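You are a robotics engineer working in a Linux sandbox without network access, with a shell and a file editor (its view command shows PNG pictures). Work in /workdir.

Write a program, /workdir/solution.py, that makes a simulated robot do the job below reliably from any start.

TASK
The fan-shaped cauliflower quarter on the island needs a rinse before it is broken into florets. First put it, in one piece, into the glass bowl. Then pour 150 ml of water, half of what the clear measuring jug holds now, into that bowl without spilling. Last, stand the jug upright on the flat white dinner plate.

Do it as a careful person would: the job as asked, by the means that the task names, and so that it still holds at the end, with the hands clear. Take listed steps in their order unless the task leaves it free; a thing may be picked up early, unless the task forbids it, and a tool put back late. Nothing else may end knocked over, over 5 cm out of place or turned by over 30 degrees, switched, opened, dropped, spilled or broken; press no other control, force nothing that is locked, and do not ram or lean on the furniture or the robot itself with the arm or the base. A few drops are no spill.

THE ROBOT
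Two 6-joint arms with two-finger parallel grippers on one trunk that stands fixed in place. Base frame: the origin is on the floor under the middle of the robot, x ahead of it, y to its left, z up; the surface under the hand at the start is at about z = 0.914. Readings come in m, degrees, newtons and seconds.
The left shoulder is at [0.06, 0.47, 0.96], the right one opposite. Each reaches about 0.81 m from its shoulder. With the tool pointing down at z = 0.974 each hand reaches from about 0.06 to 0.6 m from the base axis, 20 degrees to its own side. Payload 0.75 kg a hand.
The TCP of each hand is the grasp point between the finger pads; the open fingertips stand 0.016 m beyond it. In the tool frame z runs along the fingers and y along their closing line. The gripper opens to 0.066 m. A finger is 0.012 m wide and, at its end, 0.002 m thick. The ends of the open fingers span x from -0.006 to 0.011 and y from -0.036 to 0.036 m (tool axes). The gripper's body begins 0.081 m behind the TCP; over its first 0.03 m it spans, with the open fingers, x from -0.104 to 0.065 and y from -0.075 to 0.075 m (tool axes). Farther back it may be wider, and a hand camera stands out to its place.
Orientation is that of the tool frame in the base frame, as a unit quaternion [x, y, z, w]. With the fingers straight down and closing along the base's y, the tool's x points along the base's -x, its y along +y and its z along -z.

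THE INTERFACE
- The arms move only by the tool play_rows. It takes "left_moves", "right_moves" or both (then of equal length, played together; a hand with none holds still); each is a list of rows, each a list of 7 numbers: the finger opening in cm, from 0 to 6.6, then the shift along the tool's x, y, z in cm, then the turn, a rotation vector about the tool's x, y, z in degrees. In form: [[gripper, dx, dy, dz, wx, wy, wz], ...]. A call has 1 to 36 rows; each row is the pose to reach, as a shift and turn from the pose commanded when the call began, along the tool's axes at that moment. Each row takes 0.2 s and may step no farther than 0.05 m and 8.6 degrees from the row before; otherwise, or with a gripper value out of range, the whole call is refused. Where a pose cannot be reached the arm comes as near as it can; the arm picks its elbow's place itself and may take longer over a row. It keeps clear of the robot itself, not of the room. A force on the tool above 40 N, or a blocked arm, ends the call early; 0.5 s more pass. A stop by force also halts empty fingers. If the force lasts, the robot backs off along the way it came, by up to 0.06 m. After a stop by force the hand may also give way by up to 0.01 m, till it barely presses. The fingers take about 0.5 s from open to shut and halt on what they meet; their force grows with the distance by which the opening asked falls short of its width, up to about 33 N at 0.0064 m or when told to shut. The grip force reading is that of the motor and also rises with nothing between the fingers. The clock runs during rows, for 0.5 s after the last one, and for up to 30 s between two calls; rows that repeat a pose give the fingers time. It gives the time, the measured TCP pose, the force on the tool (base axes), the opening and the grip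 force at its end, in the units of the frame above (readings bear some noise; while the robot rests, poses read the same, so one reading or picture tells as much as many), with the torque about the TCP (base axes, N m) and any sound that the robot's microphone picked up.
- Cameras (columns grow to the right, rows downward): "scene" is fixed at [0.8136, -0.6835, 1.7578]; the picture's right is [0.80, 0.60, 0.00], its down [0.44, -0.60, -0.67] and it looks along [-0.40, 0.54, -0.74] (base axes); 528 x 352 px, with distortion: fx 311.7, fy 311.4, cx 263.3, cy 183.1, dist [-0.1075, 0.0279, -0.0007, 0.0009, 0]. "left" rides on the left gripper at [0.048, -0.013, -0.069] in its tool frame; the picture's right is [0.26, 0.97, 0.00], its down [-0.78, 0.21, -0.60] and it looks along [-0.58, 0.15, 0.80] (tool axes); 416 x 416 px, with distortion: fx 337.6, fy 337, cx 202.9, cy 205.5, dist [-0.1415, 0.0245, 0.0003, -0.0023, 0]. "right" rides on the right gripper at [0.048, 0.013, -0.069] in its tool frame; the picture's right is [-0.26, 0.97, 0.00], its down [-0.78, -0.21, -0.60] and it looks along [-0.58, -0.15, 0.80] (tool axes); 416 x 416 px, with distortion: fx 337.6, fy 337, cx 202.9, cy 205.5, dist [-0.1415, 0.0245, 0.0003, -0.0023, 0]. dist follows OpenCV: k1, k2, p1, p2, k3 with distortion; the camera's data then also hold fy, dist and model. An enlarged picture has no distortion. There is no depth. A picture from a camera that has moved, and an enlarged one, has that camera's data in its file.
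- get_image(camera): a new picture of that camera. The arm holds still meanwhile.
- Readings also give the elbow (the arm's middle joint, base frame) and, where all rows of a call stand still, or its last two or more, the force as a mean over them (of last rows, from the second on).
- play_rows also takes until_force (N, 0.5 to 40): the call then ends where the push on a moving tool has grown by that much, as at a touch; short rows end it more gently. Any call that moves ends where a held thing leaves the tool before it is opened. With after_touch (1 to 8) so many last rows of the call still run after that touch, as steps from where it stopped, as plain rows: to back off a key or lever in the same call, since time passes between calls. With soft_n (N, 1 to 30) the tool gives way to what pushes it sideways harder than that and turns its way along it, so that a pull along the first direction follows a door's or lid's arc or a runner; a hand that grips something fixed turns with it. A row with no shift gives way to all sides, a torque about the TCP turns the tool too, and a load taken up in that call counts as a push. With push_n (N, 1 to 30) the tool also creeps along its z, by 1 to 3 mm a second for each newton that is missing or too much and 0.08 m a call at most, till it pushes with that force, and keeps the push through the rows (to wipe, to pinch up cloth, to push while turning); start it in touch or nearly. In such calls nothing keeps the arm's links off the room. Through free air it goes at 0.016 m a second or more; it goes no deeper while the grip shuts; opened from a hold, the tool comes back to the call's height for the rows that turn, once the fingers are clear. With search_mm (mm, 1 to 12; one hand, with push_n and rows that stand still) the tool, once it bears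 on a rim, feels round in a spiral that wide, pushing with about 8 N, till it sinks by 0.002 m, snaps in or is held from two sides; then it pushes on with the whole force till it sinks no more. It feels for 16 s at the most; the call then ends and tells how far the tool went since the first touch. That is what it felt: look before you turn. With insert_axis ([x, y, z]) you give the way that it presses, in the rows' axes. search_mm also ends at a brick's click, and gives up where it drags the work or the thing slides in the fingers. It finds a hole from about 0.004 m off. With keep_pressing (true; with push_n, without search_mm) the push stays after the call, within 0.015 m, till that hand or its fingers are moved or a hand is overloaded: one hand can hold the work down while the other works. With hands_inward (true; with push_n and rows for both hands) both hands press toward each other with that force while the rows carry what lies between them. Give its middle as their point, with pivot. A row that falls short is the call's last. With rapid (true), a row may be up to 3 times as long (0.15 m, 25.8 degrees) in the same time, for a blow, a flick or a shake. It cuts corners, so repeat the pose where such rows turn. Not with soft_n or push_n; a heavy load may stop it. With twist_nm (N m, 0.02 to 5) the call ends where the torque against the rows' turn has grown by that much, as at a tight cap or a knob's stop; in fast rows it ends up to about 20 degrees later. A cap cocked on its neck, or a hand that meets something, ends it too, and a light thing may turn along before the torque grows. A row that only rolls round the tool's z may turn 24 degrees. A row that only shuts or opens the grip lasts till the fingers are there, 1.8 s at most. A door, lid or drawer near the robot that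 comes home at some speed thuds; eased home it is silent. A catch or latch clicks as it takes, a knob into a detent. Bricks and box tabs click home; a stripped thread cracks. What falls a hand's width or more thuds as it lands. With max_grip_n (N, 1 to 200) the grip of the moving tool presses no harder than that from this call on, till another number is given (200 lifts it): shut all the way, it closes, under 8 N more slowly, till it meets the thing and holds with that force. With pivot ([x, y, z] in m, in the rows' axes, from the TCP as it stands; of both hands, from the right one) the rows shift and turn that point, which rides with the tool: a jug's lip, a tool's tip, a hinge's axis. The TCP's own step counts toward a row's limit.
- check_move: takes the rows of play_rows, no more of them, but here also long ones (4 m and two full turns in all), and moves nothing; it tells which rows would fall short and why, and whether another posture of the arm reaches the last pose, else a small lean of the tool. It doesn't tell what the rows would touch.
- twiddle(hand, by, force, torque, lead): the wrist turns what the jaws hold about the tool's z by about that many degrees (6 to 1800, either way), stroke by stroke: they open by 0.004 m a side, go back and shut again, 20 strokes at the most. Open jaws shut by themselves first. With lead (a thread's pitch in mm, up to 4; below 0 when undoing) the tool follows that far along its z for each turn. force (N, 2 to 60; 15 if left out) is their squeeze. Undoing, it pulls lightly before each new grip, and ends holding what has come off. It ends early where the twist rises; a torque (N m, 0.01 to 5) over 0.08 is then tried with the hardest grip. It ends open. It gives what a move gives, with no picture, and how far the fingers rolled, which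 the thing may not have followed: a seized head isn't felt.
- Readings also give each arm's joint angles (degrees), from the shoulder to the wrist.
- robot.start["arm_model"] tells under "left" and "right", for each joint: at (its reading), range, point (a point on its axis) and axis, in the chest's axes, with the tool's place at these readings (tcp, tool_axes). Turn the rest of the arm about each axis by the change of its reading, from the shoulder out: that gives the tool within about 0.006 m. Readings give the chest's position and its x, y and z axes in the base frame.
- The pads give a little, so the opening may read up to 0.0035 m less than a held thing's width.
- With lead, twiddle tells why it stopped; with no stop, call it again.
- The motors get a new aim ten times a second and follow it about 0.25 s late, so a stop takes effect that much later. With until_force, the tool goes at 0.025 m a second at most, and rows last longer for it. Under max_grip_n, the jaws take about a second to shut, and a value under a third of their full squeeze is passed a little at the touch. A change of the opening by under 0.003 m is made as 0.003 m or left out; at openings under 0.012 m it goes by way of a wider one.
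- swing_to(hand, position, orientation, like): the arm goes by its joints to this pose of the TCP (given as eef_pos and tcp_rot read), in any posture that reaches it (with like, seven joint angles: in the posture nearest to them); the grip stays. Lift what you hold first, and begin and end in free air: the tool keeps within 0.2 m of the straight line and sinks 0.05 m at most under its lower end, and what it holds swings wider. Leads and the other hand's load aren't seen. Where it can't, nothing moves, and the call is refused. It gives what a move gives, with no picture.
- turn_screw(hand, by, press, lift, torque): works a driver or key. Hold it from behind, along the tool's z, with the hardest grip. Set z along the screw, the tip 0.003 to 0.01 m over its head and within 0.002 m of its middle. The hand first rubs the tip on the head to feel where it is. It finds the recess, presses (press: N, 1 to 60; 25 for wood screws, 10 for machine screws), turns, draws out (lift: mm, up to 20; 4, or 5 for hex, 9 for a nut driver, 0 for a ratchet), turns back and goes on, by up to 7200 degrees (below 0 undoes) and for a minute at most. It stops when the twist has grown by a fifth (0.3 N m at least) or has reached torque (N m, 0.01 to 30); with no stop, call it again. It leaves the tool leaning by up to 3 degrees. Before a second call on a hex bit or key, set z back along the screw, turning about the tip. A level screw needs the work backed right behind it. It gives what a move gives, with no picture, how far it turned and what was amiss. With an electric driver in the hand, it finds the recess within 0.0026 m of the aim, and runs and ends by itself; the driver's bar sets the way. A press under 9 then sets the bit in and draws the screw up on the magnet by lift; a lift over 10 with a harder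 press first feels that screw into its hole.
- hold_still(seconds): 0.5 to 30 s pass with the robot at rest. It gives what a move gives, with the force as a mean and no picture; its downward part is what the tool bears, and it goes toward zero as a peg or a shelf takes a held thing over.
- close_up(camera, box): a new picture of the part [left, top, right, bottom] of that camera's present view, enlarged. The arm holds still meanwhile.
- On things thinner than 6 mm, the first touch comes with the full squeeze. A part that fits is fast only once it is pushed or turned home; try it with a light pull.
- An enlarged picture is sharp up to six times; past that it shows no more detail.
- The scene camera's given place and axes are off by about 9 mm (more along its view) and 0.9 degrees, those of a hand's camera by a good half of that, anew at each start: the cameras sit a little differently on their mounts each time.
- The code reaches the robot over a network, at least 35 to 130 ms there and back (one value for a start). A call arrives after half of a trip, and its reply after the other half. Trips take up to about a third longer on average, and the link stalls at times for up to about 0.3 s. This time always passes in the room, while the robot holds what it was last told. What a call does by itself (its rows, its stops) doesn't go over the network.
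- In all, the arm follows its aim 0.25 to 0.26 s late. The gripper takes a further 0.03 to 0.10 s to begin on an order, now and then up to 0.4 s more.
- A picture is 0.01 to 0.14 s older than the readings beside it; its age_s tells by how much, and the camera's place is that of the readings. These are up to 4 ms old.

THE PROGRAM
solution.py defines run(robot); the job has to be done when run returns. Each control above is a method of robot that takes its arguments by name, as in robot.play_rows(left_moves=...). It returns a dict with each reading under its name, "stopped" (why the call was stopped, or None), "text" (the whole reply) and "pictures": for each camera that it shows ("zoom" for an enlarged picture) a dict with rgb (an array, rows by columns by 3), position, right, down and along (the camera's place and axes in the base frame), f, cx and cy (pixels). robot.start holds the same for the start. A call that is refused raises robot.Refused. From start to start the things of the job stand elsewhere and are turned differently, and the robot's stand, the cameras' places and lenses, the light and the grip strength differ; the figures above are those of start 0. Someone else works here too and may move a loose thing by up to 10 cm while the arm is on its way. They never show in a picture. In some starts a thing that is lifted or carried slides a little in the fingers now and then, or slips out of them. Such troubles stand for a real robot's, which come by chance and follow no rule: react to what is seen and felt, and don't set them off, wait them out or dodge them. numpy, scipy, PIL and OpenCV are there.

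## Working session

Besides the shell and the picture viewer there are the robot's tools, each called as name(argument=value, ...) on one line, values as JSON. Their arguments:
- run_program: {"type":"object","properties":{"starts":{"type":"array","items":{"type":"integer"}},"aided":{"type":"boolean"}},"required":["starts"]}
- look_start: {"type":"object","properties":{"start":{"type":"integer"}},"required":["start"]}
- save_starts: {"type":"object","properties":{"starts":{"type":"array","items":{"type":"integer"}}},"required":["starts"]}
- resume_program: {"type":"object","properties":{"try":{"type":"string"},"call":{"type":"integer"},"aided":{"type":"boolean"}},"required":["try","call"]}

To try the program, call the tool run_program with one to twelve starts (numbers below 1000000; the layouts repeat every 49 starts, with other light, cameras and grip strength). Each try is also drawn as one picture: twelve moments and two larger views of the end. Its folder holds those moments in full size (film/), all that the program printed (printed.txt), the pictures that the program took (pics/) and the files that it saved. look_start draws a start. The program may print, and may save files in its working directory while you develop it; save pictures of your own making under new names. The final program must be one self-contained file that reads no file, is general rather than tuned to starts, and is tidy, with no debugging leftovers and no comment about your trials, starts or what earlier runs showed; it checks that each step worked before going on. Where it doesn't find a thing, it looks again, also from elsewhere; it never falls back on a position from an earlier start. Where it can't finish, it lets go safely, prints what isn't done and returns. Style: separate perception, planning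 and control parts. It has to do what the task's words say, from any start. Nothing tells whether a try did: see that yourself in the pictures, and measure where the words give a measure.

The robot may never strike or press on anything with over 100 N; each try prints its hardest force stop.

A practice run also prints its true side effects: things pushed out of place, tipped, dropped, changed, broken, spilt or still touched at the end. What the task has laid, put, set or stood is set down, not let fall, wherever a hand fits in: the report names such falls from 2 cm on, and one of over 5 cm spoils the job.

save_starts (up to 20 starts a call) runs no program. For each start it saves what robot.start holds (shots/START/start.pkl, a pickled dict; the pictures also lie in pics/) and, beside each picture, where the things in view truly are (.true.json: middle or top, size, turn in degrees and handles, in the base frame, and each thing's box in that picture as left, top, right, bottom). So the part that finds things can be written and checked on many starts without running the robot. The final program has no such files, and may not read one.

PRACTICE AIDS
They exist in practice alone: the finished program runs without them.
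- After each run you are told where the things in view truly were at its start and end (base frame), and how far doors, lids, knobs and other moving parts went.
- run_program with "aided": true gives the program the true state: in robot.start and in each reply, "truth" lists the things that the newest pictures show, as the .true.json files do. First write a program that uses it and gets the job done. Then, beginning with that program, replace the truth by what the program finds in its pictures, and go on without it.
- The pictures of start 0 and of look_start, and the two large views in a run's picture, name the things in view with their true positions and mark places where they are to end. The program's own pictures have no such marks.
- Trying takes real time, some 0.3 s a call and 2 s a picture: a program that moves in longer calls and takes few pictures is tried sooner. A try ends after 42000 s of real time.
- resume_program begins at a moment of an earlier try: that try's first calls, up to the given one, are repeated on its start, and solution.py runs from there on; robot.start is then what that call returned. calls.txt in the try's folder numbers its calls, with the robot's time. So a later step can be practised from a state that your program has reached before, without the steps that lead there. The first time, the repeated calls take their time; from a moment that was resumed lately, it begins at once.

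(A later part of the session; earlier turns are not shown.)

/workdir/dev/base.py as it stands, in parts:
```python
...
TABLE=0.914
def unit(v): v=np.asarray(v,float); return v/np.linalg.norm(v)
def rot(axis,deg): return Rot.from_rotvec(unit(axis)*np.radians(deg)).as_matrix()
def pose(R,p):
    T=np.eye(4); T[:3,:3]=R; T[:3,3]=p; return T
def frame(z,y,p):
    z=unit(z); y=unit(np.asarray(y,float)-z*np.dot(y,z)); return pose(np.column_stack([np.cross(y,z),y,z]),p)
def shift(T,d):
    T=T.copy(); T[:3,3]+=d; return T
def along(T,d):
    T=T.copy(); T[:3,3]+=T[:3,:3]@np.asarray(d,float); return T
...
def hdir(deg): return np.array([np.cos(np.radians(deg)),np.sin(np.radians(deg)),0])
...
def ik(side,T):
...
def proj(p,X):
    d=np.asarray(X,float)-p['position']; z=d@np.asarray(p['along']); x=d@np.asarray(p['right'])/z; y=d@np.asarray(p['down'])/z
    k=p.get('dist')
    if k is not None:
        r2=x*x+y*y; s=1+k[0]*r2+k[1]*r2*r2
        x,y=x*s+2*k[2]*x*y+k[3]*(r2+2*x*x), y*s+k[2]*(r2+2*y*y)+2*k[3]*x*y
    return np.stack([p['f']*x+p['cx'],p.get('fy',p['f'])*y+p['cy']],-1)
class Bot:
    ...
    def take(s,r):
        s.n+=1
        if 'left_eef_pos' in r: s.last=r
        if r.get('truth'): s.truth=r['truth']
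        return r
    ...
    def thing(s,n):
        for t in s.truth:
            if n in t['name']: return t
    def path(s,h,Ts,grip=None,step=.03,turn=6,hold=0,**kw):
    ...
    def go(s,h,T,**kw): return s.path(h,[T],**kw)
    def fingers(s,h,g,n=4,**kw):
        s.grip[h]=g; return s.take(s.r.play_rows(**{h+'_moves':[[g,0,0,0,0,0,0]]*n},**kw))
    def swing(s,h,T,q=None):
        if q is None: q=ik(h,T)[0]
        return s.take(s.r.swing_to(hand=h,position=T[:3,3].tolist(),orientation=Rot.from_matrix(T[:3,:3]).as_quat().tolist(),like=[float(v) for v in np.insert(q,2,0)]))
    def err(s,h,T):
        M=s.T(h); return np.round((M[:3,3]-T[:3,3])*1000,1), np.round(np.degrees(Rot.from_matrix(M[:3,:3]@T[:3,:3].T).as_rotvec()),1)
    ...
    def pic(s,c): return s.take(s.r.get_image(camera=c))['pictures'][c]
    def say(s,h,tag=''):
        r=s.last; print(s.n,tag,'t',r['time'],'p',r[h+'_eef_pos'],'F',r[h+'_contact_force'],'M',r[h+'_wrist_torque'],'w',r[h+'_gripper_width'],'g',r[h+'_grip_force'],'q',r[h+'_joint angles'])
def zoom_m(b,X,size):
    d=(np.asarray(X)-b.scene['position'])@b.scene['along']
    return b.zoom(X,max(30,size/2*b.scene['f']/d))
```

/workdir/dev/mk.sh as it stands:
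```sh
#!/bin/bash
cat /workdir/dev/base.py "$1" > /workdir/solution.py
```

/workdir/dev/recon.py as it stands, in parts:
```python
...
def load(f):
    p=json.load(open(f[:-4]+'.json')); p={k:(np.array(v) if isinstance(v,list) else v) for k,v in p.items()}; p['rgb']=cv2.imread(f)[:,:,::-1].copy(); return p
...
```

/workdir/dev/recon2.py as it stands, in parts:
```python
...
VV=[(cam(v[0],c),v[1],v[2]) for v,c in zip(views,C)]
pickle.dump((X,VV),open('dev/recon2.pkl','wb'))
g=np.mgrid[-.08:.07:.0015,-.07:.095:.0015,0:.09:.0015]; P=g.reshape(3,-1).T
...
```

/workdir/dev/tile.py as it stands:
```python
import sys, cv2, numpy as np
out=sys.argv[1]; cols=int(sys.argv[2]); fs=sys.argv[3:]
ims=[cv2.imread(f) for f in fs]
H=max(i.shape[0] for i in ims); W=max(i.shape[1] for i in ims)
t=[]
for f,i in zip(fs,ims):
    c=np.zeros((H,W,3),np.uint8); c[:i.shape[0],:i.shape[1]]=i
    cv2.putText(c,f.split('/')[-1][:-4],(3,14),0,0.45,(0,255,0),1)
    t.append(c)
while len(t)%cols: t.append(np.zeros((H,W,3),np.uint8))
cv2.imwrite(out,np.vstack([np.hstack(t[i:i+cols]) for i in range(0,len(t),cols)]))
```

```bash
cd /workdir; cat >> dev/base.py <<'E'
def settle(b,h,T,n=2,**kw):
    for i in range(n):
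        e=b.err(h,T)
        if np.linalg.norm(e[0])<1.5 and np.linalg.norm(e[1])<1: break
        b.go(h,T,hold=1,**kw)
def brief(b,n):
    t=b.thing(n); return t and (t['centre'],t['yaw'],t['tilt'],t['foot_top_z'])
E
cat > dev/e4.py <<'E'
def mk(x):
    az,el,roll=x[:3]; a=hdir(az)*np.cos(np.radians(el))-Z*np.sin(np.radians(el)); y=rot(a,roll)@hdir(az+90)
    return frame(a,y,x[3:6])
def run(robot):
    b=Bot(robot); h='left'
    q=np.array(b.thing('quarter')['centre'])*[1,1,0]+[0,0,TABLE]
    x={0.456:[-95,30,-88,-.024,.062,.057],0.506:[0,60,89,-.033,.060,.062],0.556:[-77,70,-6,-.027,.062,.058]}[q[0]]
    G=shift(mk(x),q)
    if not ik(h,G): G=G@pose(rot(Z,180),[0,0,0])
    print(ik(h,G))
    pre=along(G,[0,0,-.07])
    b.swing(h,shift(pre,[0,0,.06])); b.go(h,pre); settle(b,h,pre); b.pic(h)
    b.go(h,G,step=.012); settle(b,h,G); b.say(h,'at'); b.pic(h); zoom_m(b,G[:3,3],.2); print(brief(b,'quarter'))
    b.fingers(h,0,6); b.say(h,'shut'); b.pic(h); print(brief(b,'quarter'))
    b.go(h,shift(G,[0,0,.04]),step=.008,hold=3); b.say(h,'up'); b.pic(h); zoom_m(b,G[:3,3],.2); print(brief(b,'quarter'))
    b.take(robot.hold_still(seconds=5)); b.say(h,'held'); b.pic(h); print(brief(b,'quarter'))
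    b.go(h,G,step=.008); b.fingers(h,6.6); b.go(h,pre); b.pic(h); print(brief(b,'quarter'))
E
dev/mk.sh dev/e4.py
```

```text
(no output)
```

run_program(starts=[5,2,0], aided=true)

```text
start 5: the program ran to its end; ended at 21 s after 18 calls; force stops 0; side effects: floret a1 was pushed out of place; floret a2 was pushed out of place; floret a1 came off; floret a2 came off; floret a5 came off; picture: runs/009_start5/film.png
truly, at the start (base frame, m): cored cauliflower quarter middle [0.456, 0.281, 0.976], turned -90.0 degrees; glass bowl middle [0.434, 0.086, 0.961], turned 96.0 degrees; measuring jug middle [0.356, -0.109, 0.986], turned 2.0 degrees; dinner plate middle [0.36, -0.37, 0.926], turned -90.0 degrees; cauliflower floret middle [0.43, 0.331, 0.968], turned -90.0 degrees; cauliflower floret middle [0.415, 0.306, 0.947], turned -90.0 degrees; cauliflower floret middle [0.46, 0.316, 0.947], turned -90.0 degrees; cauliflower floret middle [0.419, 0.266, 0.943], turned -90.0 degrees; cauliflower floret middle [0.437, 0.247, 0.954], turned -90.0 degrees; cauliflower floret middle [0.475, 0.279, 0.942], turned -90.0 degrees; cauliflower floret middle [0.485, 0.263, 0.968], turned -90.0 degrees
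truly, at the end (base frame, m): cored cauliflower quarter middle [0.487, 0.21, 0.962], turned -116.0 degrees; glass bowl middle [0.434, 0.086, 0.961], turned 96.0 degrees; measuring jug middle [0.356, -0.109, 0.986], turned 2.0 degrees; dinner plate middle [0.36, -0.37, 0.926], turned -90.0 degrees; cauliflower floret middle [0.471, 0.333, 0.937], turned -98.0 degrees; cauliflower floret middle [0.427, 0.314, 0.937], turned -65.0 degrees; cauliflower floret middle [0.385, 0.324, 0.935], turned -108.0 degrees; cauliflower floret middle [0.49, 0.241, 0.94], turned -116.0 degrees; cauliflower floret middle [0.438, 0.22, 0.952], turned -116.0 degrees; cauliflower floret middle [0.454, 0.206, 0.933], turned -116.0 degrees; cauliflower leaf middle [0.43, 0.205, 0.926], turned -117.0 degrees; cauliflower floret middle [0.505, 0.214, 0.932], turned -116.0 degrees
[array([ -6.71061039,  15.39108378, 107.36443653,  58.69968635,
        82.95190569, -35.92673279]), array([  -6.71061039,   15.39108378,  107.36443653, -121.30031365,
        -82.95190569,  144.07326721])]
5 at t 5.8 p [0.4314, 0.3435, 0.9701] F [0.7, 2.1, 6.3] M [-0.06, 0.26, -0.38] w 0.066 g 0.1 q [-6.7, 15.4, 0.0, 107.5, 58.5, 82.7, -36.0]
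([0.456, 0.281, 0.976], -90.0, 0, [0.959, 0.992])
8 shut t 8.0 p [0.4314, 0.3418, 0.9688] F [3.2, 1.5, 3.8] M [-0.21, 0.14, -0.14] w 0.0289 g 31.7 q [-6.5, 15.4, 0.0, 107.7, 58.7, 82.4, -36.2]
([0.487, 0.21, 0.962], -116.0, 68, [0.911, 1.012])
10 up t 10.5 p [0.4318, 0.342, 0.9947] F [1.1, -1.7, -8.8] M [0.06, -0.19, 0.27] w 0.0289 g 31.8 q [-6.5, 13.8, 0.0, 104.9, 58.3, 86.0, -30.5]
([0.487, 0.21, 0.962], -116.0, 68, [0.911, 1.012])
13 held t 16.3 p [0.4323, 0.3423, 0.9964] F [3.5, 0.6, -6.5] M [0.05, -0.13, 0.21] w 0.0287 g 31.8 q [-6.6, 13.6, 0.0, 104.6, 58.3, 86.1, -30.5]
([0.487, 0.21, 0.962], -116.0, 68, [0.911, 1.012])
([0.487, 0.21, 0.962], -116.0, 68, [0.911, 1.012])

start 2: the program ran to its end; ended at 25 s after 21 calls; force stops 0; side effects: floret a1 was pushed out of place; floret a1 came off; picture: runs/009_start2/film.png
truly, at the start (base frame, m): cored cauliflower quarter middle [0.506, 0.381, 0.976], turned -90.0 degrees; glass bowl middle [0.44, 0.175, 0.961], turned -83.0 degrees; measuring jug middle [0.45, -0.049, 0.986], turned 6.0 degrees; dinner plate middle [0.375, -0.303, 0.926], turned 93.0 degrees; cauliflower leaf middle [0.469, 0.335, 0.943], turned -90.0 degrees; cauliflower floret middle [0.487, 0.347, 0.954], turned -90.0 degrees; cauliflower floret middle [0.469, 0.366, 0.943], turned -90.0 degrees; cauliflower floret middle [0.465, 0.406, 0.947], turned -90.0 degrees; cauliflower floret middle [0.535, 0.363, 0.968], turned -90.0 degrees; cauliflower floret middle [0.48, 0.431, 0.968], turned -90.0 degrees; cauliflower floret middle [0.525, 0.379, 0.942], turned -90.0 degrees; cauliflower floret middle [0.51, 0.416, 0.947], turned -90.0 degrees
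truly, at the end (base frame, m): cored cauliflower quarter middle [0.502, 0.38, 0.975], turned -93.0 degrees; glass bowl middle [0.44, 0.175, 0.961], turned -83.0 degrees; measuring jug middle [0.45, -0.049, 0.986], turned 6.0 degrees; dinner plate middle [0.375, -0.303, 0.926], turned 93.0 degrees; cauliflower floret middle [0.461, 0.411, 0.952], turned -93.0 degrees; cauliflower floret middle [0.463, 0.467, 0.933], turned 21.0 degrees; cauliflower floret middle [0.507, 0.418, 0.95], turned -93.0 degrees; cauliflower floret middle [0.463, 0.371, 0.943], turned -93.0 degrees; cauliflower floret middle [0.481, 0.35, 0.95], turned -93.0 degrees; cauliflower floret middle [0.52, 0.382, 0.94], turned -93.0 degrees; cauliflower leaf middle [0.461, 0.341, 0.939], turned -93.0 degrees; cauliflower floret middle [0.53, 0.362, 0.963], turned -93.0 degrees
[array([  5.29344225,  -4.35529777, 116.78917238,  -4.32102619,
        37.75096659, -80.99351124])]
8 at t 9.6 p [0.4728, 0.4425, 0.9742] F [-2.6, 0.8, 0.4] M [-0.09, -0.07, -0.03] w 0.066 g 0.0 q [5.2, -4.1, 0.0, 116.8, -4.8, 37.7, -80.2]
([0.506, 0.38, 0.976], -91.0, 0, [0.959, 0.992])
11 shut t 11.9 p [0.4723, 0.4418, 0.9737] F [-3.2, 0.9, 1.9] M [-0.11, -0.01, 0.01] w 0.0317 g 24.8 q [5.4, -4.0, 0.0, 116.8, -5.1, 37.8, -79.8]
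([0.508, 0.379, 0.976], -94.0, 1, [0.958, 0.993])
13 up t 14.5 p [0.4727, 0.4404, 1.0009] F [0.2, -1.2, -11.0] M [0.02, -0.45, -0.06] w 0.0294 g 25.4 q [5.4, -5.1, 0.0, 111.9, -3.8, 45.2, -81.8]
([0.508, 0.376, 0.975], -93.0, 16, [0.946, 1.005])
16 held t 20.4 p [0.4734, 0.4403, 1.0036] F [3.2, 0.3, -5.3] M [0.01, -0.33, -0.05] w 0.0294 g 25.3 q [5.4, -5.2, 0.0, 111.7, -3.7, 45.3, -81.8]
([0.509, 0.375, 0.975], -93.0, 15, [0.946, 1.004])
([0.502, 0.38, 0.975], -93.0, 8, [0.952, 0.997])

start 0: the program ran to its end; ended at 24 s after 20 calls; force stops 0; side effects: none; picture: runs/009_start0/film.png
truly, at the start (base frame, m): cored cauliflower quarter middle [0.556, 0.331, 0.976], turned -90.0 degrees; glass bowl middle [0.486, 0.135, 0.961], turned -9.0 degrees; measuring jug middle [0.386, -0.06, 0.986], turned 2.0 degrees; dinner plate middle [0.429, -0.378, 0.926], turned 178.0 degrees; cauliflower floret middle [0.53, 0.381, 0.968], turned -90.0 degrees; cauliflower floret middle [0.515, 0.356, 0.947], turned -90.0 degrees; cauliflower floret middle [0.519, 0.316, 0.943], turned -90.0 degrees; cauliflower floret middle [0.537, 0.297, 0.954], turned -90.0 degrees; cauliflower floret middle [0.575, 0.329, 0.942], turned -90.0 degrees; cauliflower floret middle [0.585, 0.313, 0.968], turned -90.0 degrees
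truly, at the end (base frame, m): cored cauliflower quarter middle [0.562, 0.333, 0.976], turned -94.0 degrees; glass bowl middle [0.486, 0.135, 0.961], turned -9.0 degrees; measuring jug middle [0.386, -0.06, 0.986], turned 2.0 degrees; dinner plate middle [0.429, -0.378, 0.926], turned 178.0 degrees; cauliflower floret middle [0.54, 0.385, 0.968], turned -94.0 degrees; cauliflower floret middle [0.523, 0.362, 0.947], turned -94.0 degrees; cauliflower floret middle [0.569, 0.368, 0.947], turned -94.0 degrees; cauliflower floret middle [0.524, 0.321, 0.943], turned -94.0 degrees; cauliflower floret middle [0.581, 0.33, 0.942], turned -94.0 degrees; cauliflower floret middle [0.541, 0.301, 0.954], turned -94.0 degrees; cauliflower floret middle [0.59, 0.313, 0.968], turned -94.0 degrees; cauliflower leaf middle [0.522, 0.291, 0.943], turned -94.0 degrees
[array([  1.30697575,  20.214825  ,  81.48789001,  20.1534553 ,
        74.13549064, -74.54512639]), array([   1.30697575,   20.214825  ,   81.48789001, -159.8465447 ,
        -74.13549064,  105.45487361])]
7 at t 7.8 p [0.529, 0.3934, 0.9716] F [2.2, 1.5, 8.5] M [0.09, 0.36, -0.19] w 0.0659 g 0.0 q [1.3, 20.2, 0.0, 81.6, 20.0, 73.9, -74.9]
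([0.555, 0.331, 0.976], -90.0, 1, [0.959, 0.994])
10 shut t 10.2 p [0.5289, 0.3927, 0.9695] F [4.3, 2.0, 7.7] M [-0.1, 0.28, -0.1] w 0.0374 g 31.9 q [1.4, 20.3, 0.0, 81.9, 20.3, 73.5, -75.0]
([0.558, 0.33, 0.977], -92.0, 4, [0.957, 0.997])
12 up t 12.7 p [0.5277, 0.3911, 0.9986] F [-10.0, 0.4, -9.7] M [0.01, -0.27, 0.07] w 0.0374 g 30.6 q [1.5, 20.4, 0.0, 76.0, 19.7, 80.7, -72.2]
([0.558, 0.325, 0.977], -93.0, 22, [0.945, 1.009])
15 held t 18.6 p [0.5285, 0.3905, 1.0] F [-4.0, 0.1, -6.2] M [0.03, -0.15, 0.03] w 0.0374 g 30.6 q [1.6, 20.4, 0.0, 75.8, 19.6, 80.8, -72.2]
([0.559, 0.325, 0.977], -94.0, 24, [0.944, 1.009])
([0.562, 0.333, 0.976], -94.0, 0, [0.959, 0.992])
```

```bash
cd /workdir; cat > dev/pick.py <<'E'
import sys,glob,subprocess
# usage: pick.py out cols run:idx,idx ...
fs=[]
for a in sys.argv[3:]:
    r,i=a.split(':'); L=[f for f in sorted(glob.glob(f'runs/{r}/pics/*.png')) if '/000_' not in f]
    fs+=L if i=='' else [L[int(k)] for k in i.split(',')]
subprocess.run(['python3','dev/tile.py',sys.argv[1],sys.argv[2]]+fs)
E
python3 dev/pick.py view/a.png 4 009_start5:1,2,3,5 009_start2:1,2,3,5 009_start0:1,2,3,5; python3 -c "
import cv2; i=cv2.imread('view/a.png'); cv2.imwrite('view/a.png',cv2.resize(i,None,fx=.75,fy=.75,interpolation=3))"
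```

```text
(no output)
```

View /workdir/view/a.png

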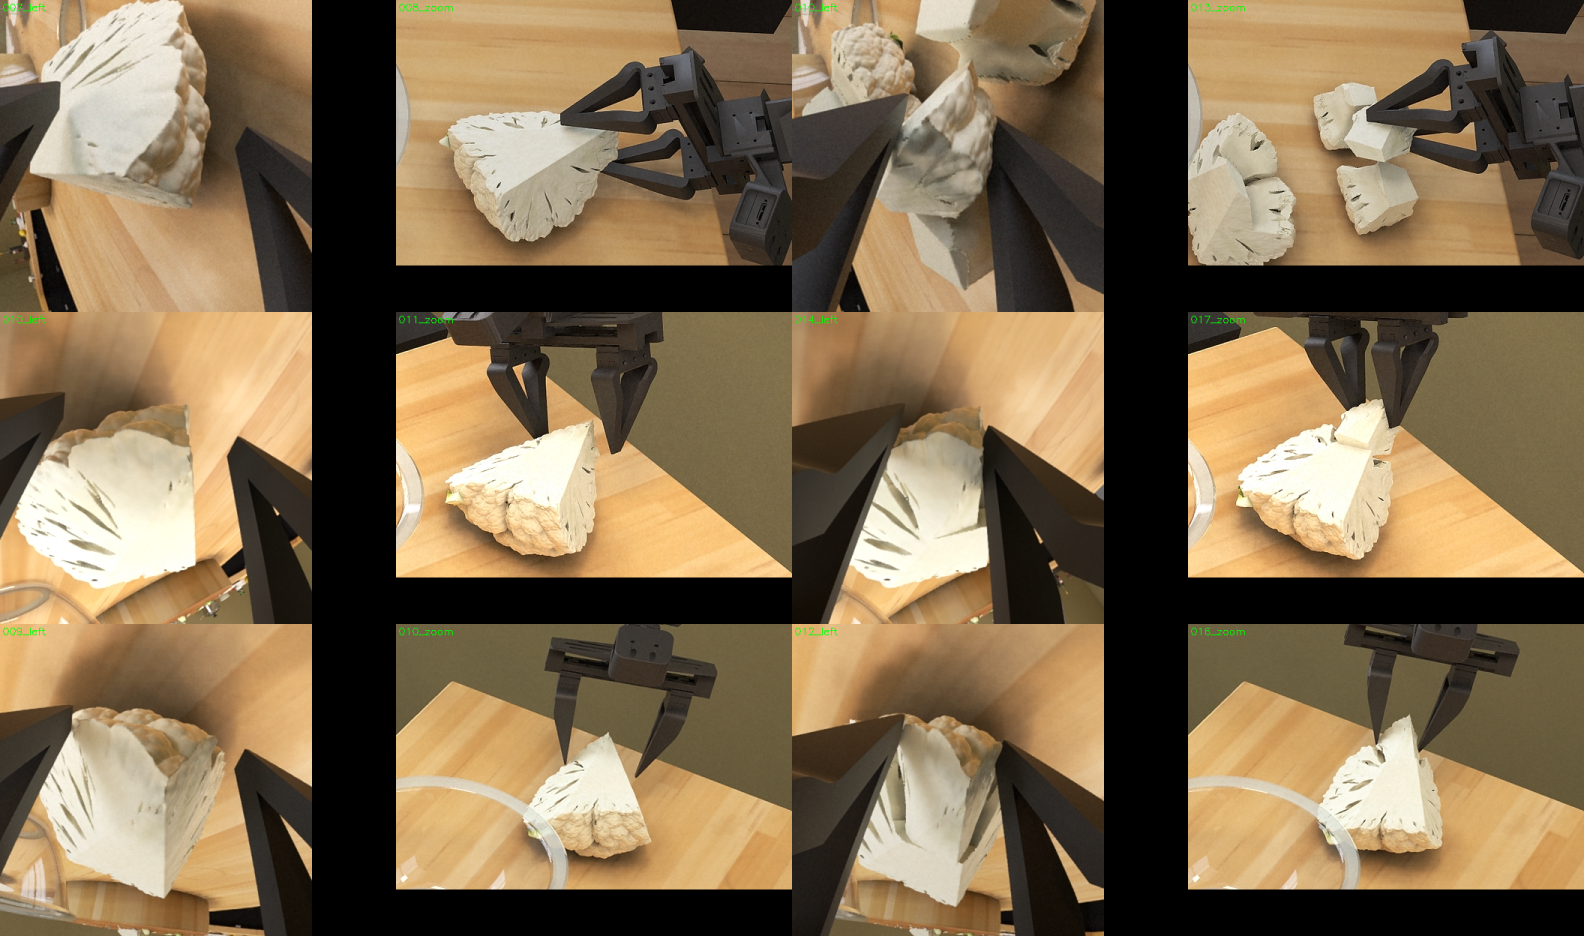

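```bash
cd /workdir
cat > dev/planes.py <<'E'
import sys; sys.path.insert(0,'dev')
from base import *
from scipy import ndimage as ni
from scipy.optimize import minimize
np.set_printoptions(suppress=True,linewidth=170,precision=4)
X,VV=pickle.load(open('dev/recon2.pkl','rb'))
PL={'T':([-0.181,-0.093,0.979],[-0.002,0.003,0.073]),'A':([0.702,0.517,0.49],[0.02,0.027,0.057]),'B':([-0.756,-0.132,0.641],[-0.045,0.005,0.051])}
def grid(n,c,h,res):
    n=unit(n); u=unit(np.cross(Z,n)); v=np.cross(u,n); a=np.arange(-h,h,res)
    return np.asarray(c)+a[None,:,None]*u+a[:,None,None]*v,u,v
def warp(p,G,im):
    q=proj(p,G).astype(np.float32); return cv2.remap(im,q[...,0],q[...,1],1)
out=[];R={}
for k,(n,c) in PL.items():
    vs=[p for p,_,_ in VV if unit(p['position']-c)@unit(n)>.45]
    hp=[]
    for p in vs:
        g=np.log(p['rgb'].astype(np.float32).mean(2)+5); s=p['f']/np.linalg.norm(p['position'])
        hp.append(cv2.GaussianBlur(g,(0,0),s*.0008)-cv2.GaussianBlur(g,(0,0),s*.003))
    G0,u,v=grid(n,c,.075,.0007)
    ins=np.ones(G0.shape[:2],bool)
    for p,cc,_ in VV:
        m=np.zeros(p['rgb'].shape[:2],np.uint8); cv2.fillPoly(m,[np.round(cc).astype(np.int32)],1); ins&=warp(p,G0-unit(n)*.002,m)>0
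    ins=ni.binary_erosion(ins,iterations=6)
    def cost(x):
        G=G0+unit(n)*(x[0]*.001+((G0-c)@u*x[1]+(G0-c)@v*x[2])*.02)[...,None]
        W=np.array([warp(p,G,h)[ins] for p,h in zip(vs,hp)]); W-=W.mean(1)[:,None]; W/=np.linalg.norm(W,axis=1)[:,None]
        return -np.linalg.norm(W.mean(0))**2
    x=np.zeros(3)
    if k!='T': r=minimize(cost,x,method='Nelder-Mead',options=dict(initial_simplex=np.vstack([x,-2*np.eye(3)]))); x=r.x; print(k,len(vs),cost(np.zeros(3)),r.fun,x)
    n2=unit(unit(n)-u*x[1]*.02-v*x[2]*.02); c2=c+unit(n)*x[0]*.001; print(n2,n2@c2); R[k]=(n2,c2)
    G,u,v=grid(n2,c2,.085,.00034)
    im=np.median([warp(p,G,p['rgb']) for p in vs],0).astype(np.uint8)[:,:,::-1].copy()
    cv2.imwrite(f'dev/face{k}.png',im)
    for t in range(0,500,50): cv2.putText(im,str(t),(t,10),0,.35,(0,0,0)); cv2.putText(im,str(t),(0,t),0,.35,(0,0,0)); im[t,::5]=0; im[::5,t]=0
    out.append(im)
pickle.dump(R,open('dev/planes.pkl','wb'))
cv2.imwrite('view/a.png',np.hstack(out))
print(np.degrees(np.arccos(R['A'][0]@R['B'][0])))
E
python3 dev/planes.py
```

```text
[-0.181  -0.093   0.9791] 0.07155533107075455
A 6 -0.33889008 -0.7621857523918152 [-2.5253  0.3348 -1.457 ]
[0.7171 0.5198 0.4643] 0.052319267006946585
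B 8 -0.21647899 -0.6755579113960266 [-2.7749 -0.2804  3.1264]
[-0.7142 -0.1304  0.6877] 0.06378982081510277
105.10511899235387
```

View /workdir/view/a.png

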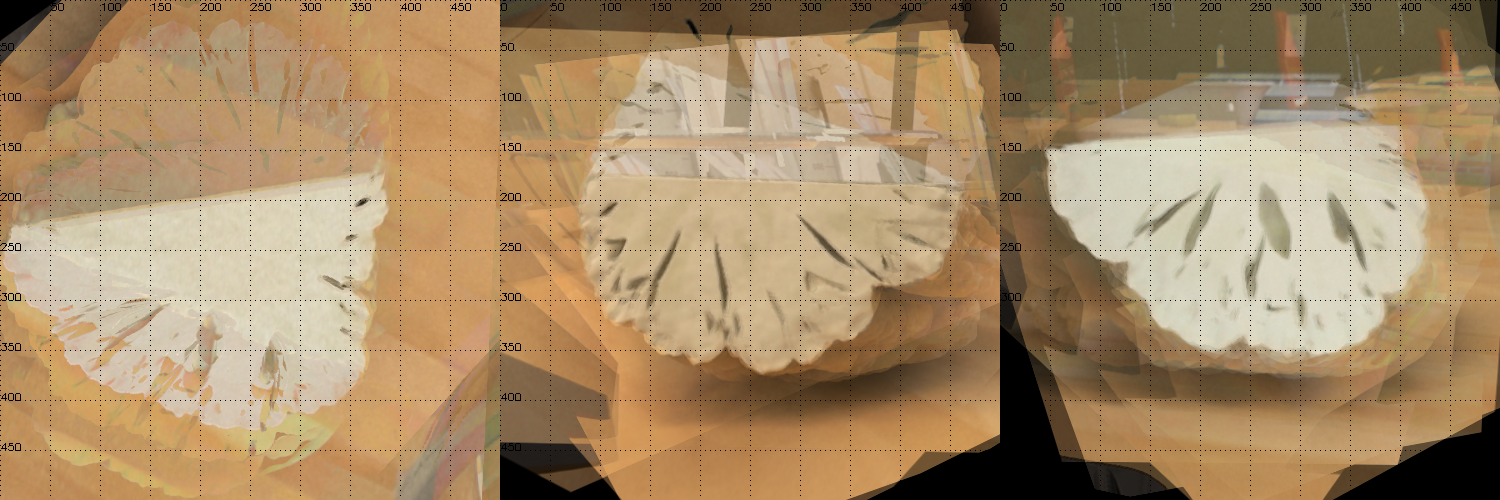

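```bash
cd /workdir; cat > dev/qmodel.py <<'E'
import sys; sys.path.insert(0,'dev')
from base import *
np.set_printoptions(suppress=True,linewidth=170,precision=1)
X,VV=pickle.load(open('dev/recon2.pkl','rb')); R=pickle.load(open('dev/planes.pkl','rb'))
def pts(k,L):
    n,c=R[k]; u=unit(np.cross(Z,n)); v=np.cross(u,n); L=np.array(L)*.00034-.085
    return c+L[:,:1]*u+L[:,1:]*v
A=pts('A',[(97,176),(81,212),(78,250),(85,285),(100,318),(140,345),(170,360),(205,362),(224,350),(240,367),(262,374),(315,362),(345,345),(370,320),(375,288),(410,283),(445,268),(456,238),(460,188)])
B=pts('B',[(50,150),(48,180),(52,208),(75,235),(100,257),(127,263),(126,285),(140,308),(170,330),(195,348),(225,350),(240,341),(260,353),(300,355),(340,345),(378,322),(388,292),(410,275),(424,240),(425,205),(410,185)])
T=pts('T',[(384,175),(386,205),(375,240),(372,270),(365,300),(367,335),(362,360)])
print(A*1000);print(B*1000);print(T*1000)
pickle.dump((A,B,T),open('dev/qm.pkl','wb'))
t=[]
for j in [0,3,7,9,11,12,14,15]:
    p=VV[j][0]; im=p['rgb'][:,:,::-1].copy()
    for P,c in((A,(0,0,255)),(B,(255,0,0)),(T,(0,160,0))): cv2.polylines(im,[np.round(proj(p,P)*16).astype(np.int32)],True,c,1,16,4)
    h,w=im.shape[:2]; t.append(im[h//2-175:h//2+175,w//2-180:w//2+180])
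cv2.imwrite('view/a.png',np.vstack([np.hstack(t[:4]),np.hstack(t[4:])]))
ims={}
for h in('left','right'):
    ims[h]=[]
    for s in (0,1,2):
        d=pickle.load(open(f'shots/{s}/start.pkl','rb')); p=d['pictures'][h]; Tt=pose(Rot.from_quat(d[h+'_tcp_rot']).as_matrix(),d[h+'_eef_pos'])
        im=(255*(p['rgb'][:,:,::-1]/255)**.6).astype(np.uint8).copy()
        for y in(-.033,.033):
            for x in(-.006,.006):
                u=proj(p,np.array([[x,y,.016],[x,y,0],[x,y,-.02]])@Tt[:3,:3].T+Tt[:3,3]); cv2.polylines(im,[u.astype(np.int32)],False,(0,0,255) if x>0 else (255,0,0))
        ims[h].append(im)
cv2.imwrite('view/b.png',np.vstack([np.hstack(ims[h]) for h in ims]))
E
python3 dev/qmodel.py | tr -d '\n' | sed 's/  */ /g'
```

```text
[[ 39.3 -23.3 78. ] [ 47.1 -24.3 67.2] [ 52.5 -21.7 55.8] [ 55.6 -16.5 45.2] [ 56.9 -9.3 35.3] [ 52.3 4.2 27.2] [ 48.3 13.9 22.6] [ 41.5 23.7 22. ] [ 36.2 27.8 25.7] [ 35.2 33.8 20.5] [ 31.7 40.5 18.4] [ 19.6 54. 22. ] [ 11.4 60.6 27.2] [ 3.2 65.2 34.7] [ -1.9 63.6 44.3] [ -9.5 72.8 45.8] [-18.4 81. 50.3] [-24.4 81.3 59.4] [-31.6 77.8 74.4]][[-32.1 76.5 73.9] [-39.1 75.9 66.5] [-45.3 73.4 59.6] [-50.1 64.5 52.9] [-53.7 55.2 47.5] [-53.4 46. 46. ] [-58.5 45.4 40.6] [-63. 39.7 34.9] [-66.2 28.8 29.5] [-68.8 19.6 25. ] [-67.4 9.5 24.5] [-64.4 4.9 26.8] [-66. -2.3 23.8] [-64. -15.8 23.3] [-59.3 -28.7 25.8] [-51.6 -40.5 31.4] [-44.1 -42.6 38.9] [-38.9 -49.2 43.1] [-30. -52.4 51.7] [-21.9 -51.3 60.3] [-18.2 -45.4 65.3]][[ 41. -26.1 78.2] [ 32.5 -31.3 76.1] [ 20.4 -33.3 73.7] [ 11. -36.9 71.6] [ 1.1 -39.4 69.5] [ -9. -45.3 67.1] [-17.2 -47.6 65.4]]
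```

View /workdir/view/a.png

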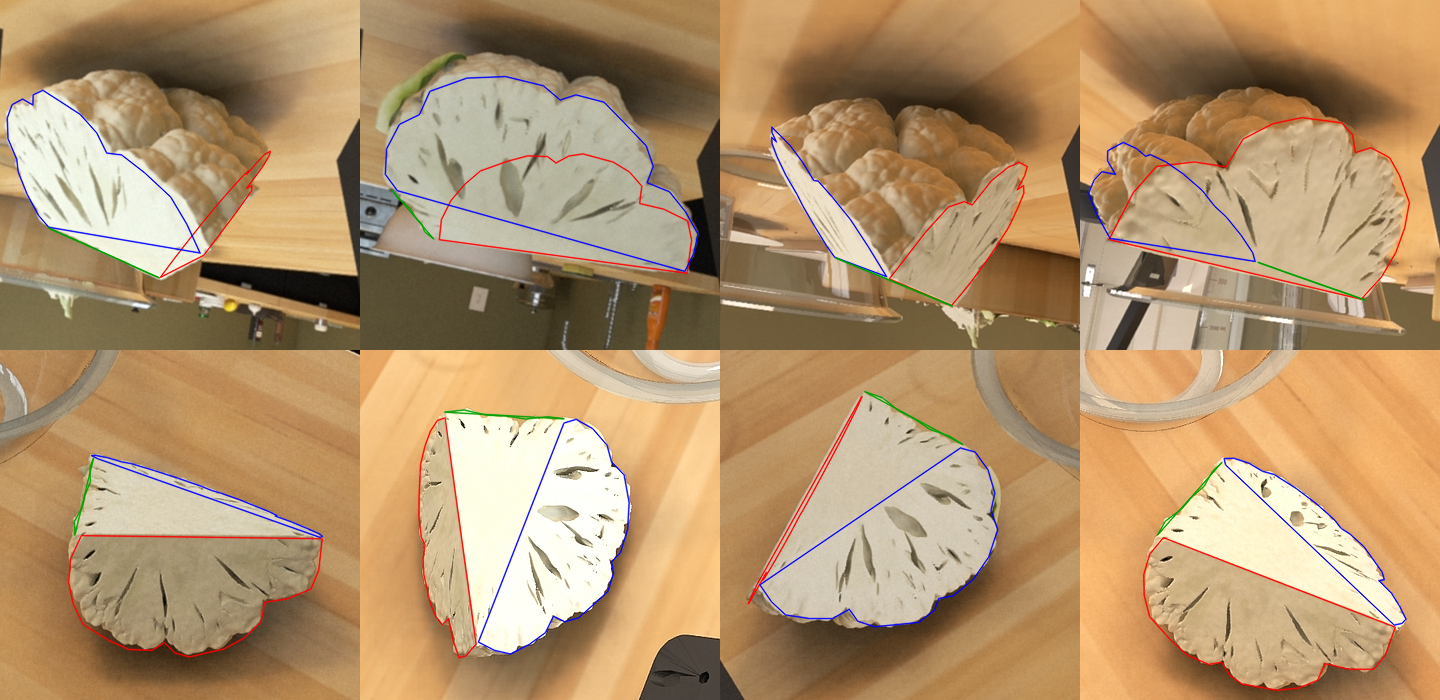

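View /workdir/view/b.png

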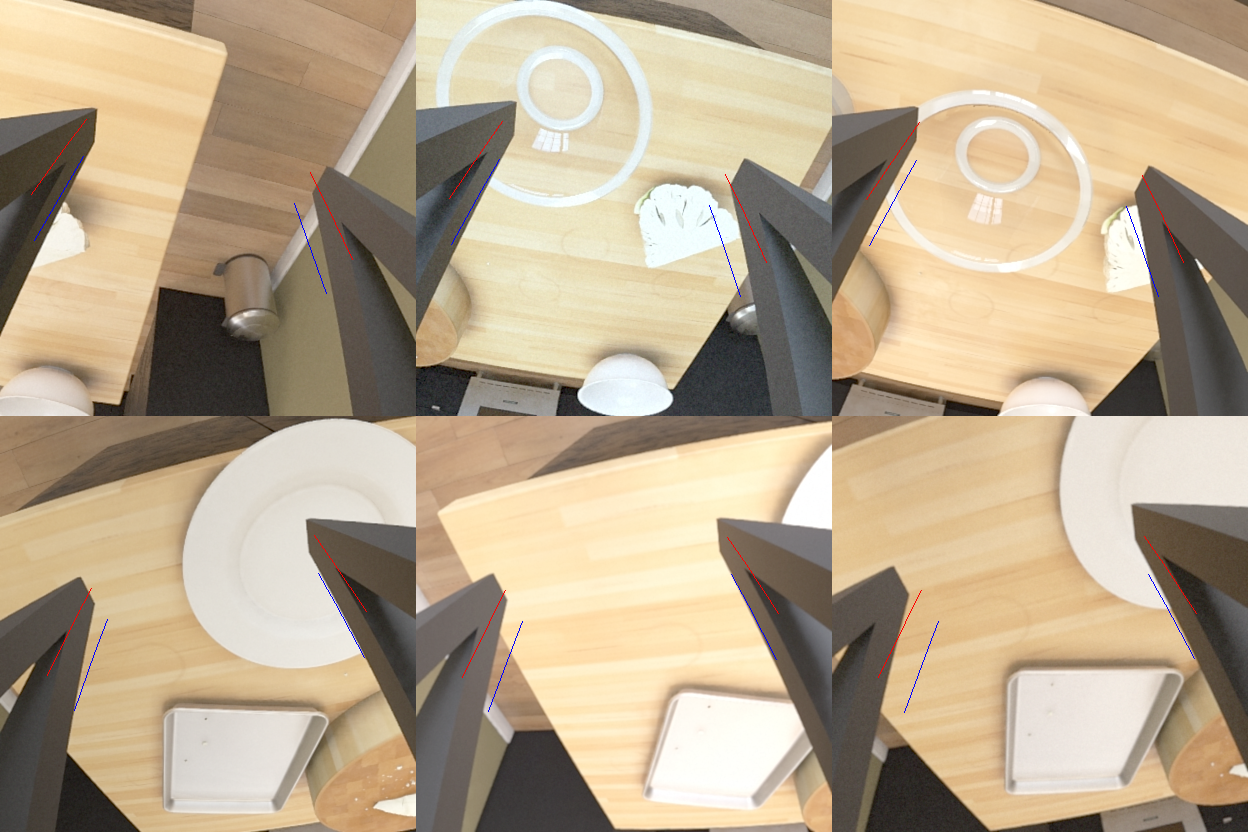

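```bash
cd /workdir; mkdir -p src; cat > src/a_geometry.py <<'E'
import itertools

import cv2
import numpy as np
from scipy import ndimage
from scipy.spatial.transform import Rotation

# ----------------------------------------------------------------------------
# Geometry
# ----------------------------------------------------------------------------

X, Y, Z = np.eye(3)
TABLE = 0.914


def unit(v):
    v = np.asarray(v, float)
    return v / (np.linalg.norm(v, axis=-1, keepdims=True) + 1e-12)


def heading(deg):
    """Level unit vector(s) at the given bearing."""
    a = np.radians(deg)
    return np.stack([np.cos(a), np.sin(a), np.zeros_like(a)], -1)


def bearing(v):
    return float(np.degrees(np.arctan2(v[1], v[0])))


def wrap(deg):
    return (deg + 180.0) % 360.0 - 180.0


def rotation(rotvec_deg):
    return cv2.Rodrigues(np.radians(np.asarray(rotvec_deg, float)))[0]


def rotvec(matrix):
    return Rotation.from_matrix(matrix[:3, :3]).as_rotvec(degrees=True)


def pose(turn=np.eye(3), place=(0, 0, 0)):
    T = np.eye(4)
    T[:3, :3], T[:3, 3] = turn, place
    return T


def inverse(T):
    return pose(T[:3, :3].T, -T[:3, :3].T @ T[:3, 3])


def apply(T, points):
    return np.asarray(points, float) @ T[:3, :3].T + T[:3, 3]


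def frame(z_axis, y_axis, place):
    """The pose with this z axis whose y axis is nearest to the given one."""
    z = unit(z_axis)
    y = unit(y_axis - z * np.dot(y_axis, z))
    return pose(np.column_stack([np.cross(y, z), y, z]), place)


def shifted(T, by):
    return pose(T[:3, :3], T[:3, 3] + by)


def backed(T, distance):
    """The tool pose drawn back along its own fingers."""
    return shifted(T, -distance * T[:3, 2])


def turned(T, rotvec_deg, centre):
    R = rotation(rotvec_deg)
    return pose(R @ T[:3, :3], centre + R @ (T[:3, 3] - centre))


def standing(place, yaw=0.0, height=TABLE):
    return pose(rotation(Z * yaw), (place[0], place[1], height))


def yaw_of(T):
    return bearing(T[:3, 0])


def tilt_of(T):
    return float(np.degrees(np.arccos(np.clip(T[2, 2], -1, 1))))


def gap(A, B):
    """Distance (m) and angle (degrees) between two poses."""
    return np.linalg.norm(A[:3, 3] - B[:3, 3]), np.linalg.norm(rotvec(inverse(A) @ B))


def level_distance(a, b):
    return float(np.hypot(a[0] - b[0], a[1] - b[1]))


def between(A, B, step, turn):
    """Poses after A up to B, at most step (m) and turn (degrees) apart."""
    distance, angle = gap(A, B)
    count = max(1, int(np.ceil(max(distance / step, angle / turn))))
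    spin = rotvec(inverse(A) @ B)
    return [pose(A[:3, :3] @ rotation(spin * s), A[:3, 3] + (B[:3, 3] - A[:3, 3]) * s)
            for s in np.arange(1, count + 1) / count]


E
cat > src/c_edges.py <<'E'
# ----------------------------------------------------------------------------
# Perception: pictures, and outlines fitted to their edges
# ----------------------------------------------------------------------------

# What an edge looks like: the mix of log colour channels that falls when it is
# crossed outwards, or None for any step or thin line.
PALE = (-0.7, 0.0, 1.0)
DARK = (-1.0, 0.0, 0.0)
LINE = None


class View:
    """A picture with its camera."""

    def __init__(self, picture):
        axes = np.column_stack([picture[k] for k in ("right", "down", "along")])
        self.pose = pose(Rotation.from_matrix(axes).as_matrix(), picture["position"])
        self.focal = np.array([picture["f"], picture.get("fy", picture["f"])], float)
        self.centre = np.array([picture["cx"], picture["cy"]], float)
        self.lens = np.array(picture.get("dist", np.zeros(5)), float)
        self.rgb = np.asarray(picture["rgb"])
        self.size = np.array(self.rgb.shape[1::-1])
        self.log = cv2.GaussianBlur(np.log(self.rgb.astype(np.float32) + 15), (0, 0), 0.6)
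        self.hidden = np.zeros(self.rgb.shape[:2], bool)

    @property
    def eye(self):
        return self.pose[:3, 3]

    def project(self, points):
        local = apply(inverse(self.pose), points)
        depth = np.maximum(local[..., 2], 1e-3)
        x, y = local[..., 0] / depth, local[..., 1] / depth
        k1, k2, p1, p2 = self.lens[:4]
        r2 = np.minimum(x * x + y * y, 2.0)
        scale = 1 + k1 * r2 + k2 * r2 * r2
        u = x * scale + 2 * p1 * x * y + p2 * (r2 + 2 * x * x)
        v = y * scale + p1 * (r2 + 2 * y * y) + 2 * p2 * x * y
        return np.stack([u, v], -1) * self.focal + self.centre

    def at_height(self, pixel, height):
        """The point at this height that the pixel shows."""
        flat = (np.asarray(pixel, float) - self.centre) / self.focal
        x, y = cv2.undistortPoints(flat.reshape(1, 1, 2), np.eye(3), self.lens).ravel()
        ray = self.pose[:3, :3] @ (x, y, 1.0)
        return self.eye + ray * (height - self.eye[2]) / min(ray[2], -1e-3)

    def scale(self, point):
        """Pixels to the metre at a point."""
        return self.focal[0] / max((point - self.eye) @ self.pose[:3, 2], 0.02)

    def shows(self, pixels):
        inside = np.all((pixels > 2) & (pixels < self.size - 3), axis=-1)
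        u, v = np.moveaxis(np.clip(pixels, 0, self.size - 1).astype(int), -1, 0)
        return inside & ~self.hidden[v, u]

    def sample(self, pixels, image=None):
        image = self.log if image is None else image
        grid = pixels.reshape(len(pixels), -1, 2).astype(np.float32)
        values = cv2.remap(image, grid, None, cv2.INTER_LINEAR, borderMode=cv2.BORDER_REPLICATE)
        return values.reshape(pixels.shape[:-1] + image.shape[2:])

    def edge_profiles(self, pixels, normals, kind, reach):
        """Edge strength (0 to 1) at each offset from -reach to reach along the normals."""
        across = np.arange(-reach - 4, reach + 5)
        line = pixels[:, None] + across[None, :, None] * normals[:, None]
        sideways = normals[:, None, ::-1] * (1, -1)
        strip = np.mean([self.sample(line + s * sideways) for s in (-3, -1.5, 0, 1.5, 3)], axis=0)
        if kind is LINE:
            slope = ndimage.gaussian_filter1d(strip, 0.8, axis=1, order=1)
            bend = ndimage.correlate1d(strip, [-0.3, -0.15, 0.9, -0.15, -0.3], axis=1)
            energy = np.sqrt(np.mean(slope ** 2 + bend ** 2, axis=2))
            half = 0.025
        else:
            energy = np.maximum(-ndimage.gaussian_filter1d(strip @ kind, 0.8, axis=1, order=1), 0)
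            half = 0.04
        crest = energy / (ndimage.maximum_filter1d(energy, 5, axis=1) + 1e-9)
        strength = energy ** 2 / (energy ** 2 + half ** 2) * crest ** 4
        return (strength * self.shows(line))[:, 4:-4]


class Curve:
    """Points on an edge, each with the edge's direction and a direction that leads outwards."""

    def __init__(self, points, along, outward, kind):
        self.points, self.along, self.outward, self.kind = points, along, outward, kind

    @classmethod
    def through(cls, corners, inside, kind, spacing=0.003):
        """The polyline through the corners; inside is a point on its inner side."""
        corners = np.asarray(corners, float)
        points, along = [], []
        for a, b in zip(corners, corners[1:]):
            count = max(1, round(np.linalg.norm(b - a) / spacing))
            points += [a + (b - a) * (i + 0.5) / count for i in range(count)]
            along += [unit(b - a)] * count
        return cls(np.array(points), np.array(along), unit(np.array(points) - inside), kind)

    def seen(self, view, T):
        """Pixels and outward normals of the curve on a thing at pose T."""
        pixels, ahead, out = view.project(apply(T, [self.points, self.points + 1e-4 * self.along,
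                                                    self.points + 1e-4 * self.outward]))
        normals = unit(ahead - pixels)[:, ::-1] * (1, -1)
        flip = np.sum(normals * (out - pixels), axis=1) < 0
        return pixels, np.where(flip[:, None], -normals, normals)


def outline_of(shape, view, T):
    return shape(apply(inverse(T), view.eye))


def agreement(view, shape, T, slack=1):
    """How well (0 to 1) the shape's outline at pose T lies on the picture's edges."""
    total = count = 0
    for curve in outline_of(shape, view, T):
        pixels, normals = curve.seen(view, T)
        total += view.edge_profiles(pixels, normals, curve.kind, slack).max(axis=1).sum()
        count += np.where(view.shows(pixels), 1.0, 0.3).sum()
    return total / max(count, 1)


def align(view, shape, placed, spread, widths=(8, 6, 4, 3, 2, 1.5, 1, 1)):
    """Pull an outline onto the picture's edges, searching ever more narrowly (widths, in pixels).

    placed(x) is the thing's pose for the unknowns x, expected at 0 with the given spread.
    """
    spread = np.asarray(spread, float)
    x = np.zeros(len(spread))
    for width in widths:
        T = placed(x * spread)
        nudged = [placed((x + 0.01 * e) * spread) for e in np.eye(len(x))]
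        offsets = np.arange(-int(3 * width), int(3 * width) + 1)
        slopes, profiles = [], []
        for curve in outline_of(shape, view, T):
            pixels, normals = curve.seen(view, T)
            moved = view.project(np.array([apply(N, curve.points) for N in nudged])) - pixels
            slopes.append(np.sum(moved * normals, axis=2).T / 0.01)
            profiles.append(view.edge_profiles(pixels, normals, curve.kind, offsets[-1]))
        slope, profile = np.vstack(slopes), np.vstack(profiles)
        step = np.zeros(len(x))
        for _ in range(5):
            pull = profile * np.exp(-0.5 * ((offsets - (slope @ step)[:, None]) / width) ** 2)
            mass = pull.sum(axis=1) + 1e-9
            weight = 0.3 * mass / (mass + 0.3) / width ** 2
            target = pull @ offsets / mass
            step = np.linalg.solve(slope.T @ (slope * weight[:, None]) + np.eye(len(x)),
                                   slope.T @ (weight * target) - x)
        x = x + step
    return placed(x * spread)


E
cat > dev/lib.py <<'E'
import glob, json, pickle, sys
for f in sorted(glob.glob('/workdir/src/[a-y]*.py')): exec(compile(open(f).read(),f,'exec'))
np.set_printoptions(suppress=True,linewidth=170,precision=3)
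def load(f):
    p=json.load(open(f[:-4]+'.json')); p={k:(np.array(v) if isinstance(v,list) else v) for k,v in p.items()}; p['rgb']=cv2.imread(f)[:,:,::-1].copy(); return p
def shot(s): return pickle.load(open(f'/workdir/shots/{s}/start.pkl','rb'))
def truth(s): 
    T=json.load(open(f'/workdir/shots/{s%49}/pics/000_scene.true.json'))['things']
    return {k:t for t in T for k in('quarter','bowl','jug','plate') if k in t['name'] and 'white' not in t['name']}
def draw(view,shape,T,im=None,col=(0,0,255),k=1):
    if im is None: im=cv2.resize(view.rgb[:,:,::-1],None,fx=k,fy=k,interpolation=cv2.INTER_CUBIC)
    for c in outline_of(shape,view,T):
        for p in c.seen(view,T)[0]:
            u,v=np.round((p+.5)*k-.5).astype(int)
            if 0<=u<im.shape[1] and 0<=v<im.shape[0]: im[v:v+2,u:u+2]=col
    return im
def sheet(ims,cols,out='view/a.png',k=1):
    H=max(i.shape[0] for i in ims); W=max(i.shape[1] for i in ims); t=[]
    for i in ims:
        c=np.zeros((H,W,3),np.uint8); c[:i.shape[0],:i.shape[1]]=i; t.append(c)
    while len(t)%cols: t.append(t[0]*0)
    im=np.vstack([np.hstack(t[i:i+cols]) for i in range(0,len(t),cols)])
    cv2.imwrite(out,cv2.resize(im,None,fx=k,fy=k,interpolation=cv2.INTER_AREA))
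def label(im,s): cv2.putText(im,str(s),(3,14),0,.5,(0,255,0),1); return im
E
cat > dev/fing.py <<'E'
exec(open('dev/lib.py').read())
from scipy.optimize import least_squares
def toolview(d,h):
    v=View(d['pictures'][h]); v.pose=inverse(pose(Rotation.from_quat(d[h+'_tcp_rot']).as_matrix(),d[h+'_eef_pos']))@v.pose; return v
def hit(v,pix,axis,val):
    x,y=cv2.undistortPoints(((np.array(pix,float)-v.centre)/v.focal).reshape(1,1,2),np.eye(3),v.lens).ravel(); r=v.pose[:3,:3]@(x,y,1); return v.eye+r*(val-v.eye[axis])/r[axis]
v=toolview(shot(0),'left')
for p in [(94,108),(94,141),(328,166),(313,193)]: print(hit(v,p,2,.016)*1000)
for p in [(0,325),(50,230),(353,416),(335,300)]: print(hit(v,p,1,.0335*np.sign(p[0]-200))*1000)
for p in [(0,120),(416,228)]: print(hit(v,p,0,.012)*1000)
def mk(g):
    out=[]
    for s in(-1,1):
        c=np.array([[g[0],g[1],0],[g[2],g[3],.016],[g[4],g[5],.016],[g[6],g[5],-.025]])*[1,s,1]
        out.append(Curve.through(c,np.array([.004,s*.037,0]),DARK,.0012))
    return out
g=np.array([.012,.044,.0095,.035,-.001,.0335,-.008])
V=[toolview(shot(s),h) for s in range(49) for h in('left','right')]
for it in range(4):
    F=[align(v,lambda e:mk(g),lambda x:pose(rotation(x[3:]),x[:3]),[.003]*3+[.3]*3,widths=(12,10,8,6,4,3,2,1.5,1,1)) for v in V]
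    A=np.array([agreement(v,lambda e:mk(g),T) for v,T in zip(V,F)]); D=np.array([T[:3,3] for T in F])*1000; ok=A>np.percentile(A,30)
    print(g*1000,np.percentile(A,[0,10,50,90]),D[ok][:].mean(0),D[ok].std(0))
    from scipy.optimize import minimize
    idx=np.where(ok)[0][:24]
    def cost(x):
        t=0
        for i in idx:
            for c in mk(x/1000):
                p,n=c.seen(V[i],F[i]); t+=(V[i].edge_profiles(p,n,DARK,6)@np.exp(-.5*(np.arange(-6,7)/(2.5-it*.4))**2)).mean()
        return -t
    g=minimize(cost,g*1000,method='Powell',options=dict(maxfev=200,xtol=.05)).x/1000
ims=[label(draw(V[i],lambda e:mk(g),F[i]),round(A[i],2)) for i in np.argsort(A)[[0,1,2,5,10,50]]]
sheet(ims,3,k=.8)
E
time python3 dev/fing.py
```

```text
[  9.655 -31.203  16.   ]
[ -0.136 -30.378  16.   ]
[ 9.463 37.104 16.   ]
[-0.666 36.935 16.   ]
[-11.623 -33.5   -36.822]
[-12.107 -33.5    -9.819]
[-10.146  33.5   -46.527]
[ -4.46   33.5   -22.893]
[ 12.    -45.81   -5.482]
[ 12.     51.555 -11.164]
[12.  44.   9.5 35.  -1.  33.5 -8. ] [0.587 0.731 0.818 0.873] [-0.621 -0.047  0.406] [3.912 2.825 4.797]
[12.136 43.307 10.062 32.922 -0.977 33.414 -7.764] [0.601 0.812 0.93  0.98 ] [-1.895  0.247  0.871] [3.98  2.643 4.535]
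[12.337 42.968 10.038 32.878 -1.18  33.461 -7.749] [0.604 0.814 0.932 0.982] [-1.902  0.246  0.824] [3.979 2.638 4.536]
[12.396 42.91  10.03  32.85  -1.293 33.551 -7.954] [0.594 0.817 0.932 0.979] [-1.698  0.238  0.828] [4.034 2.628 4.51 ]
real	0m31.250s
user	0m30.875s
sys	0m0.415s
```

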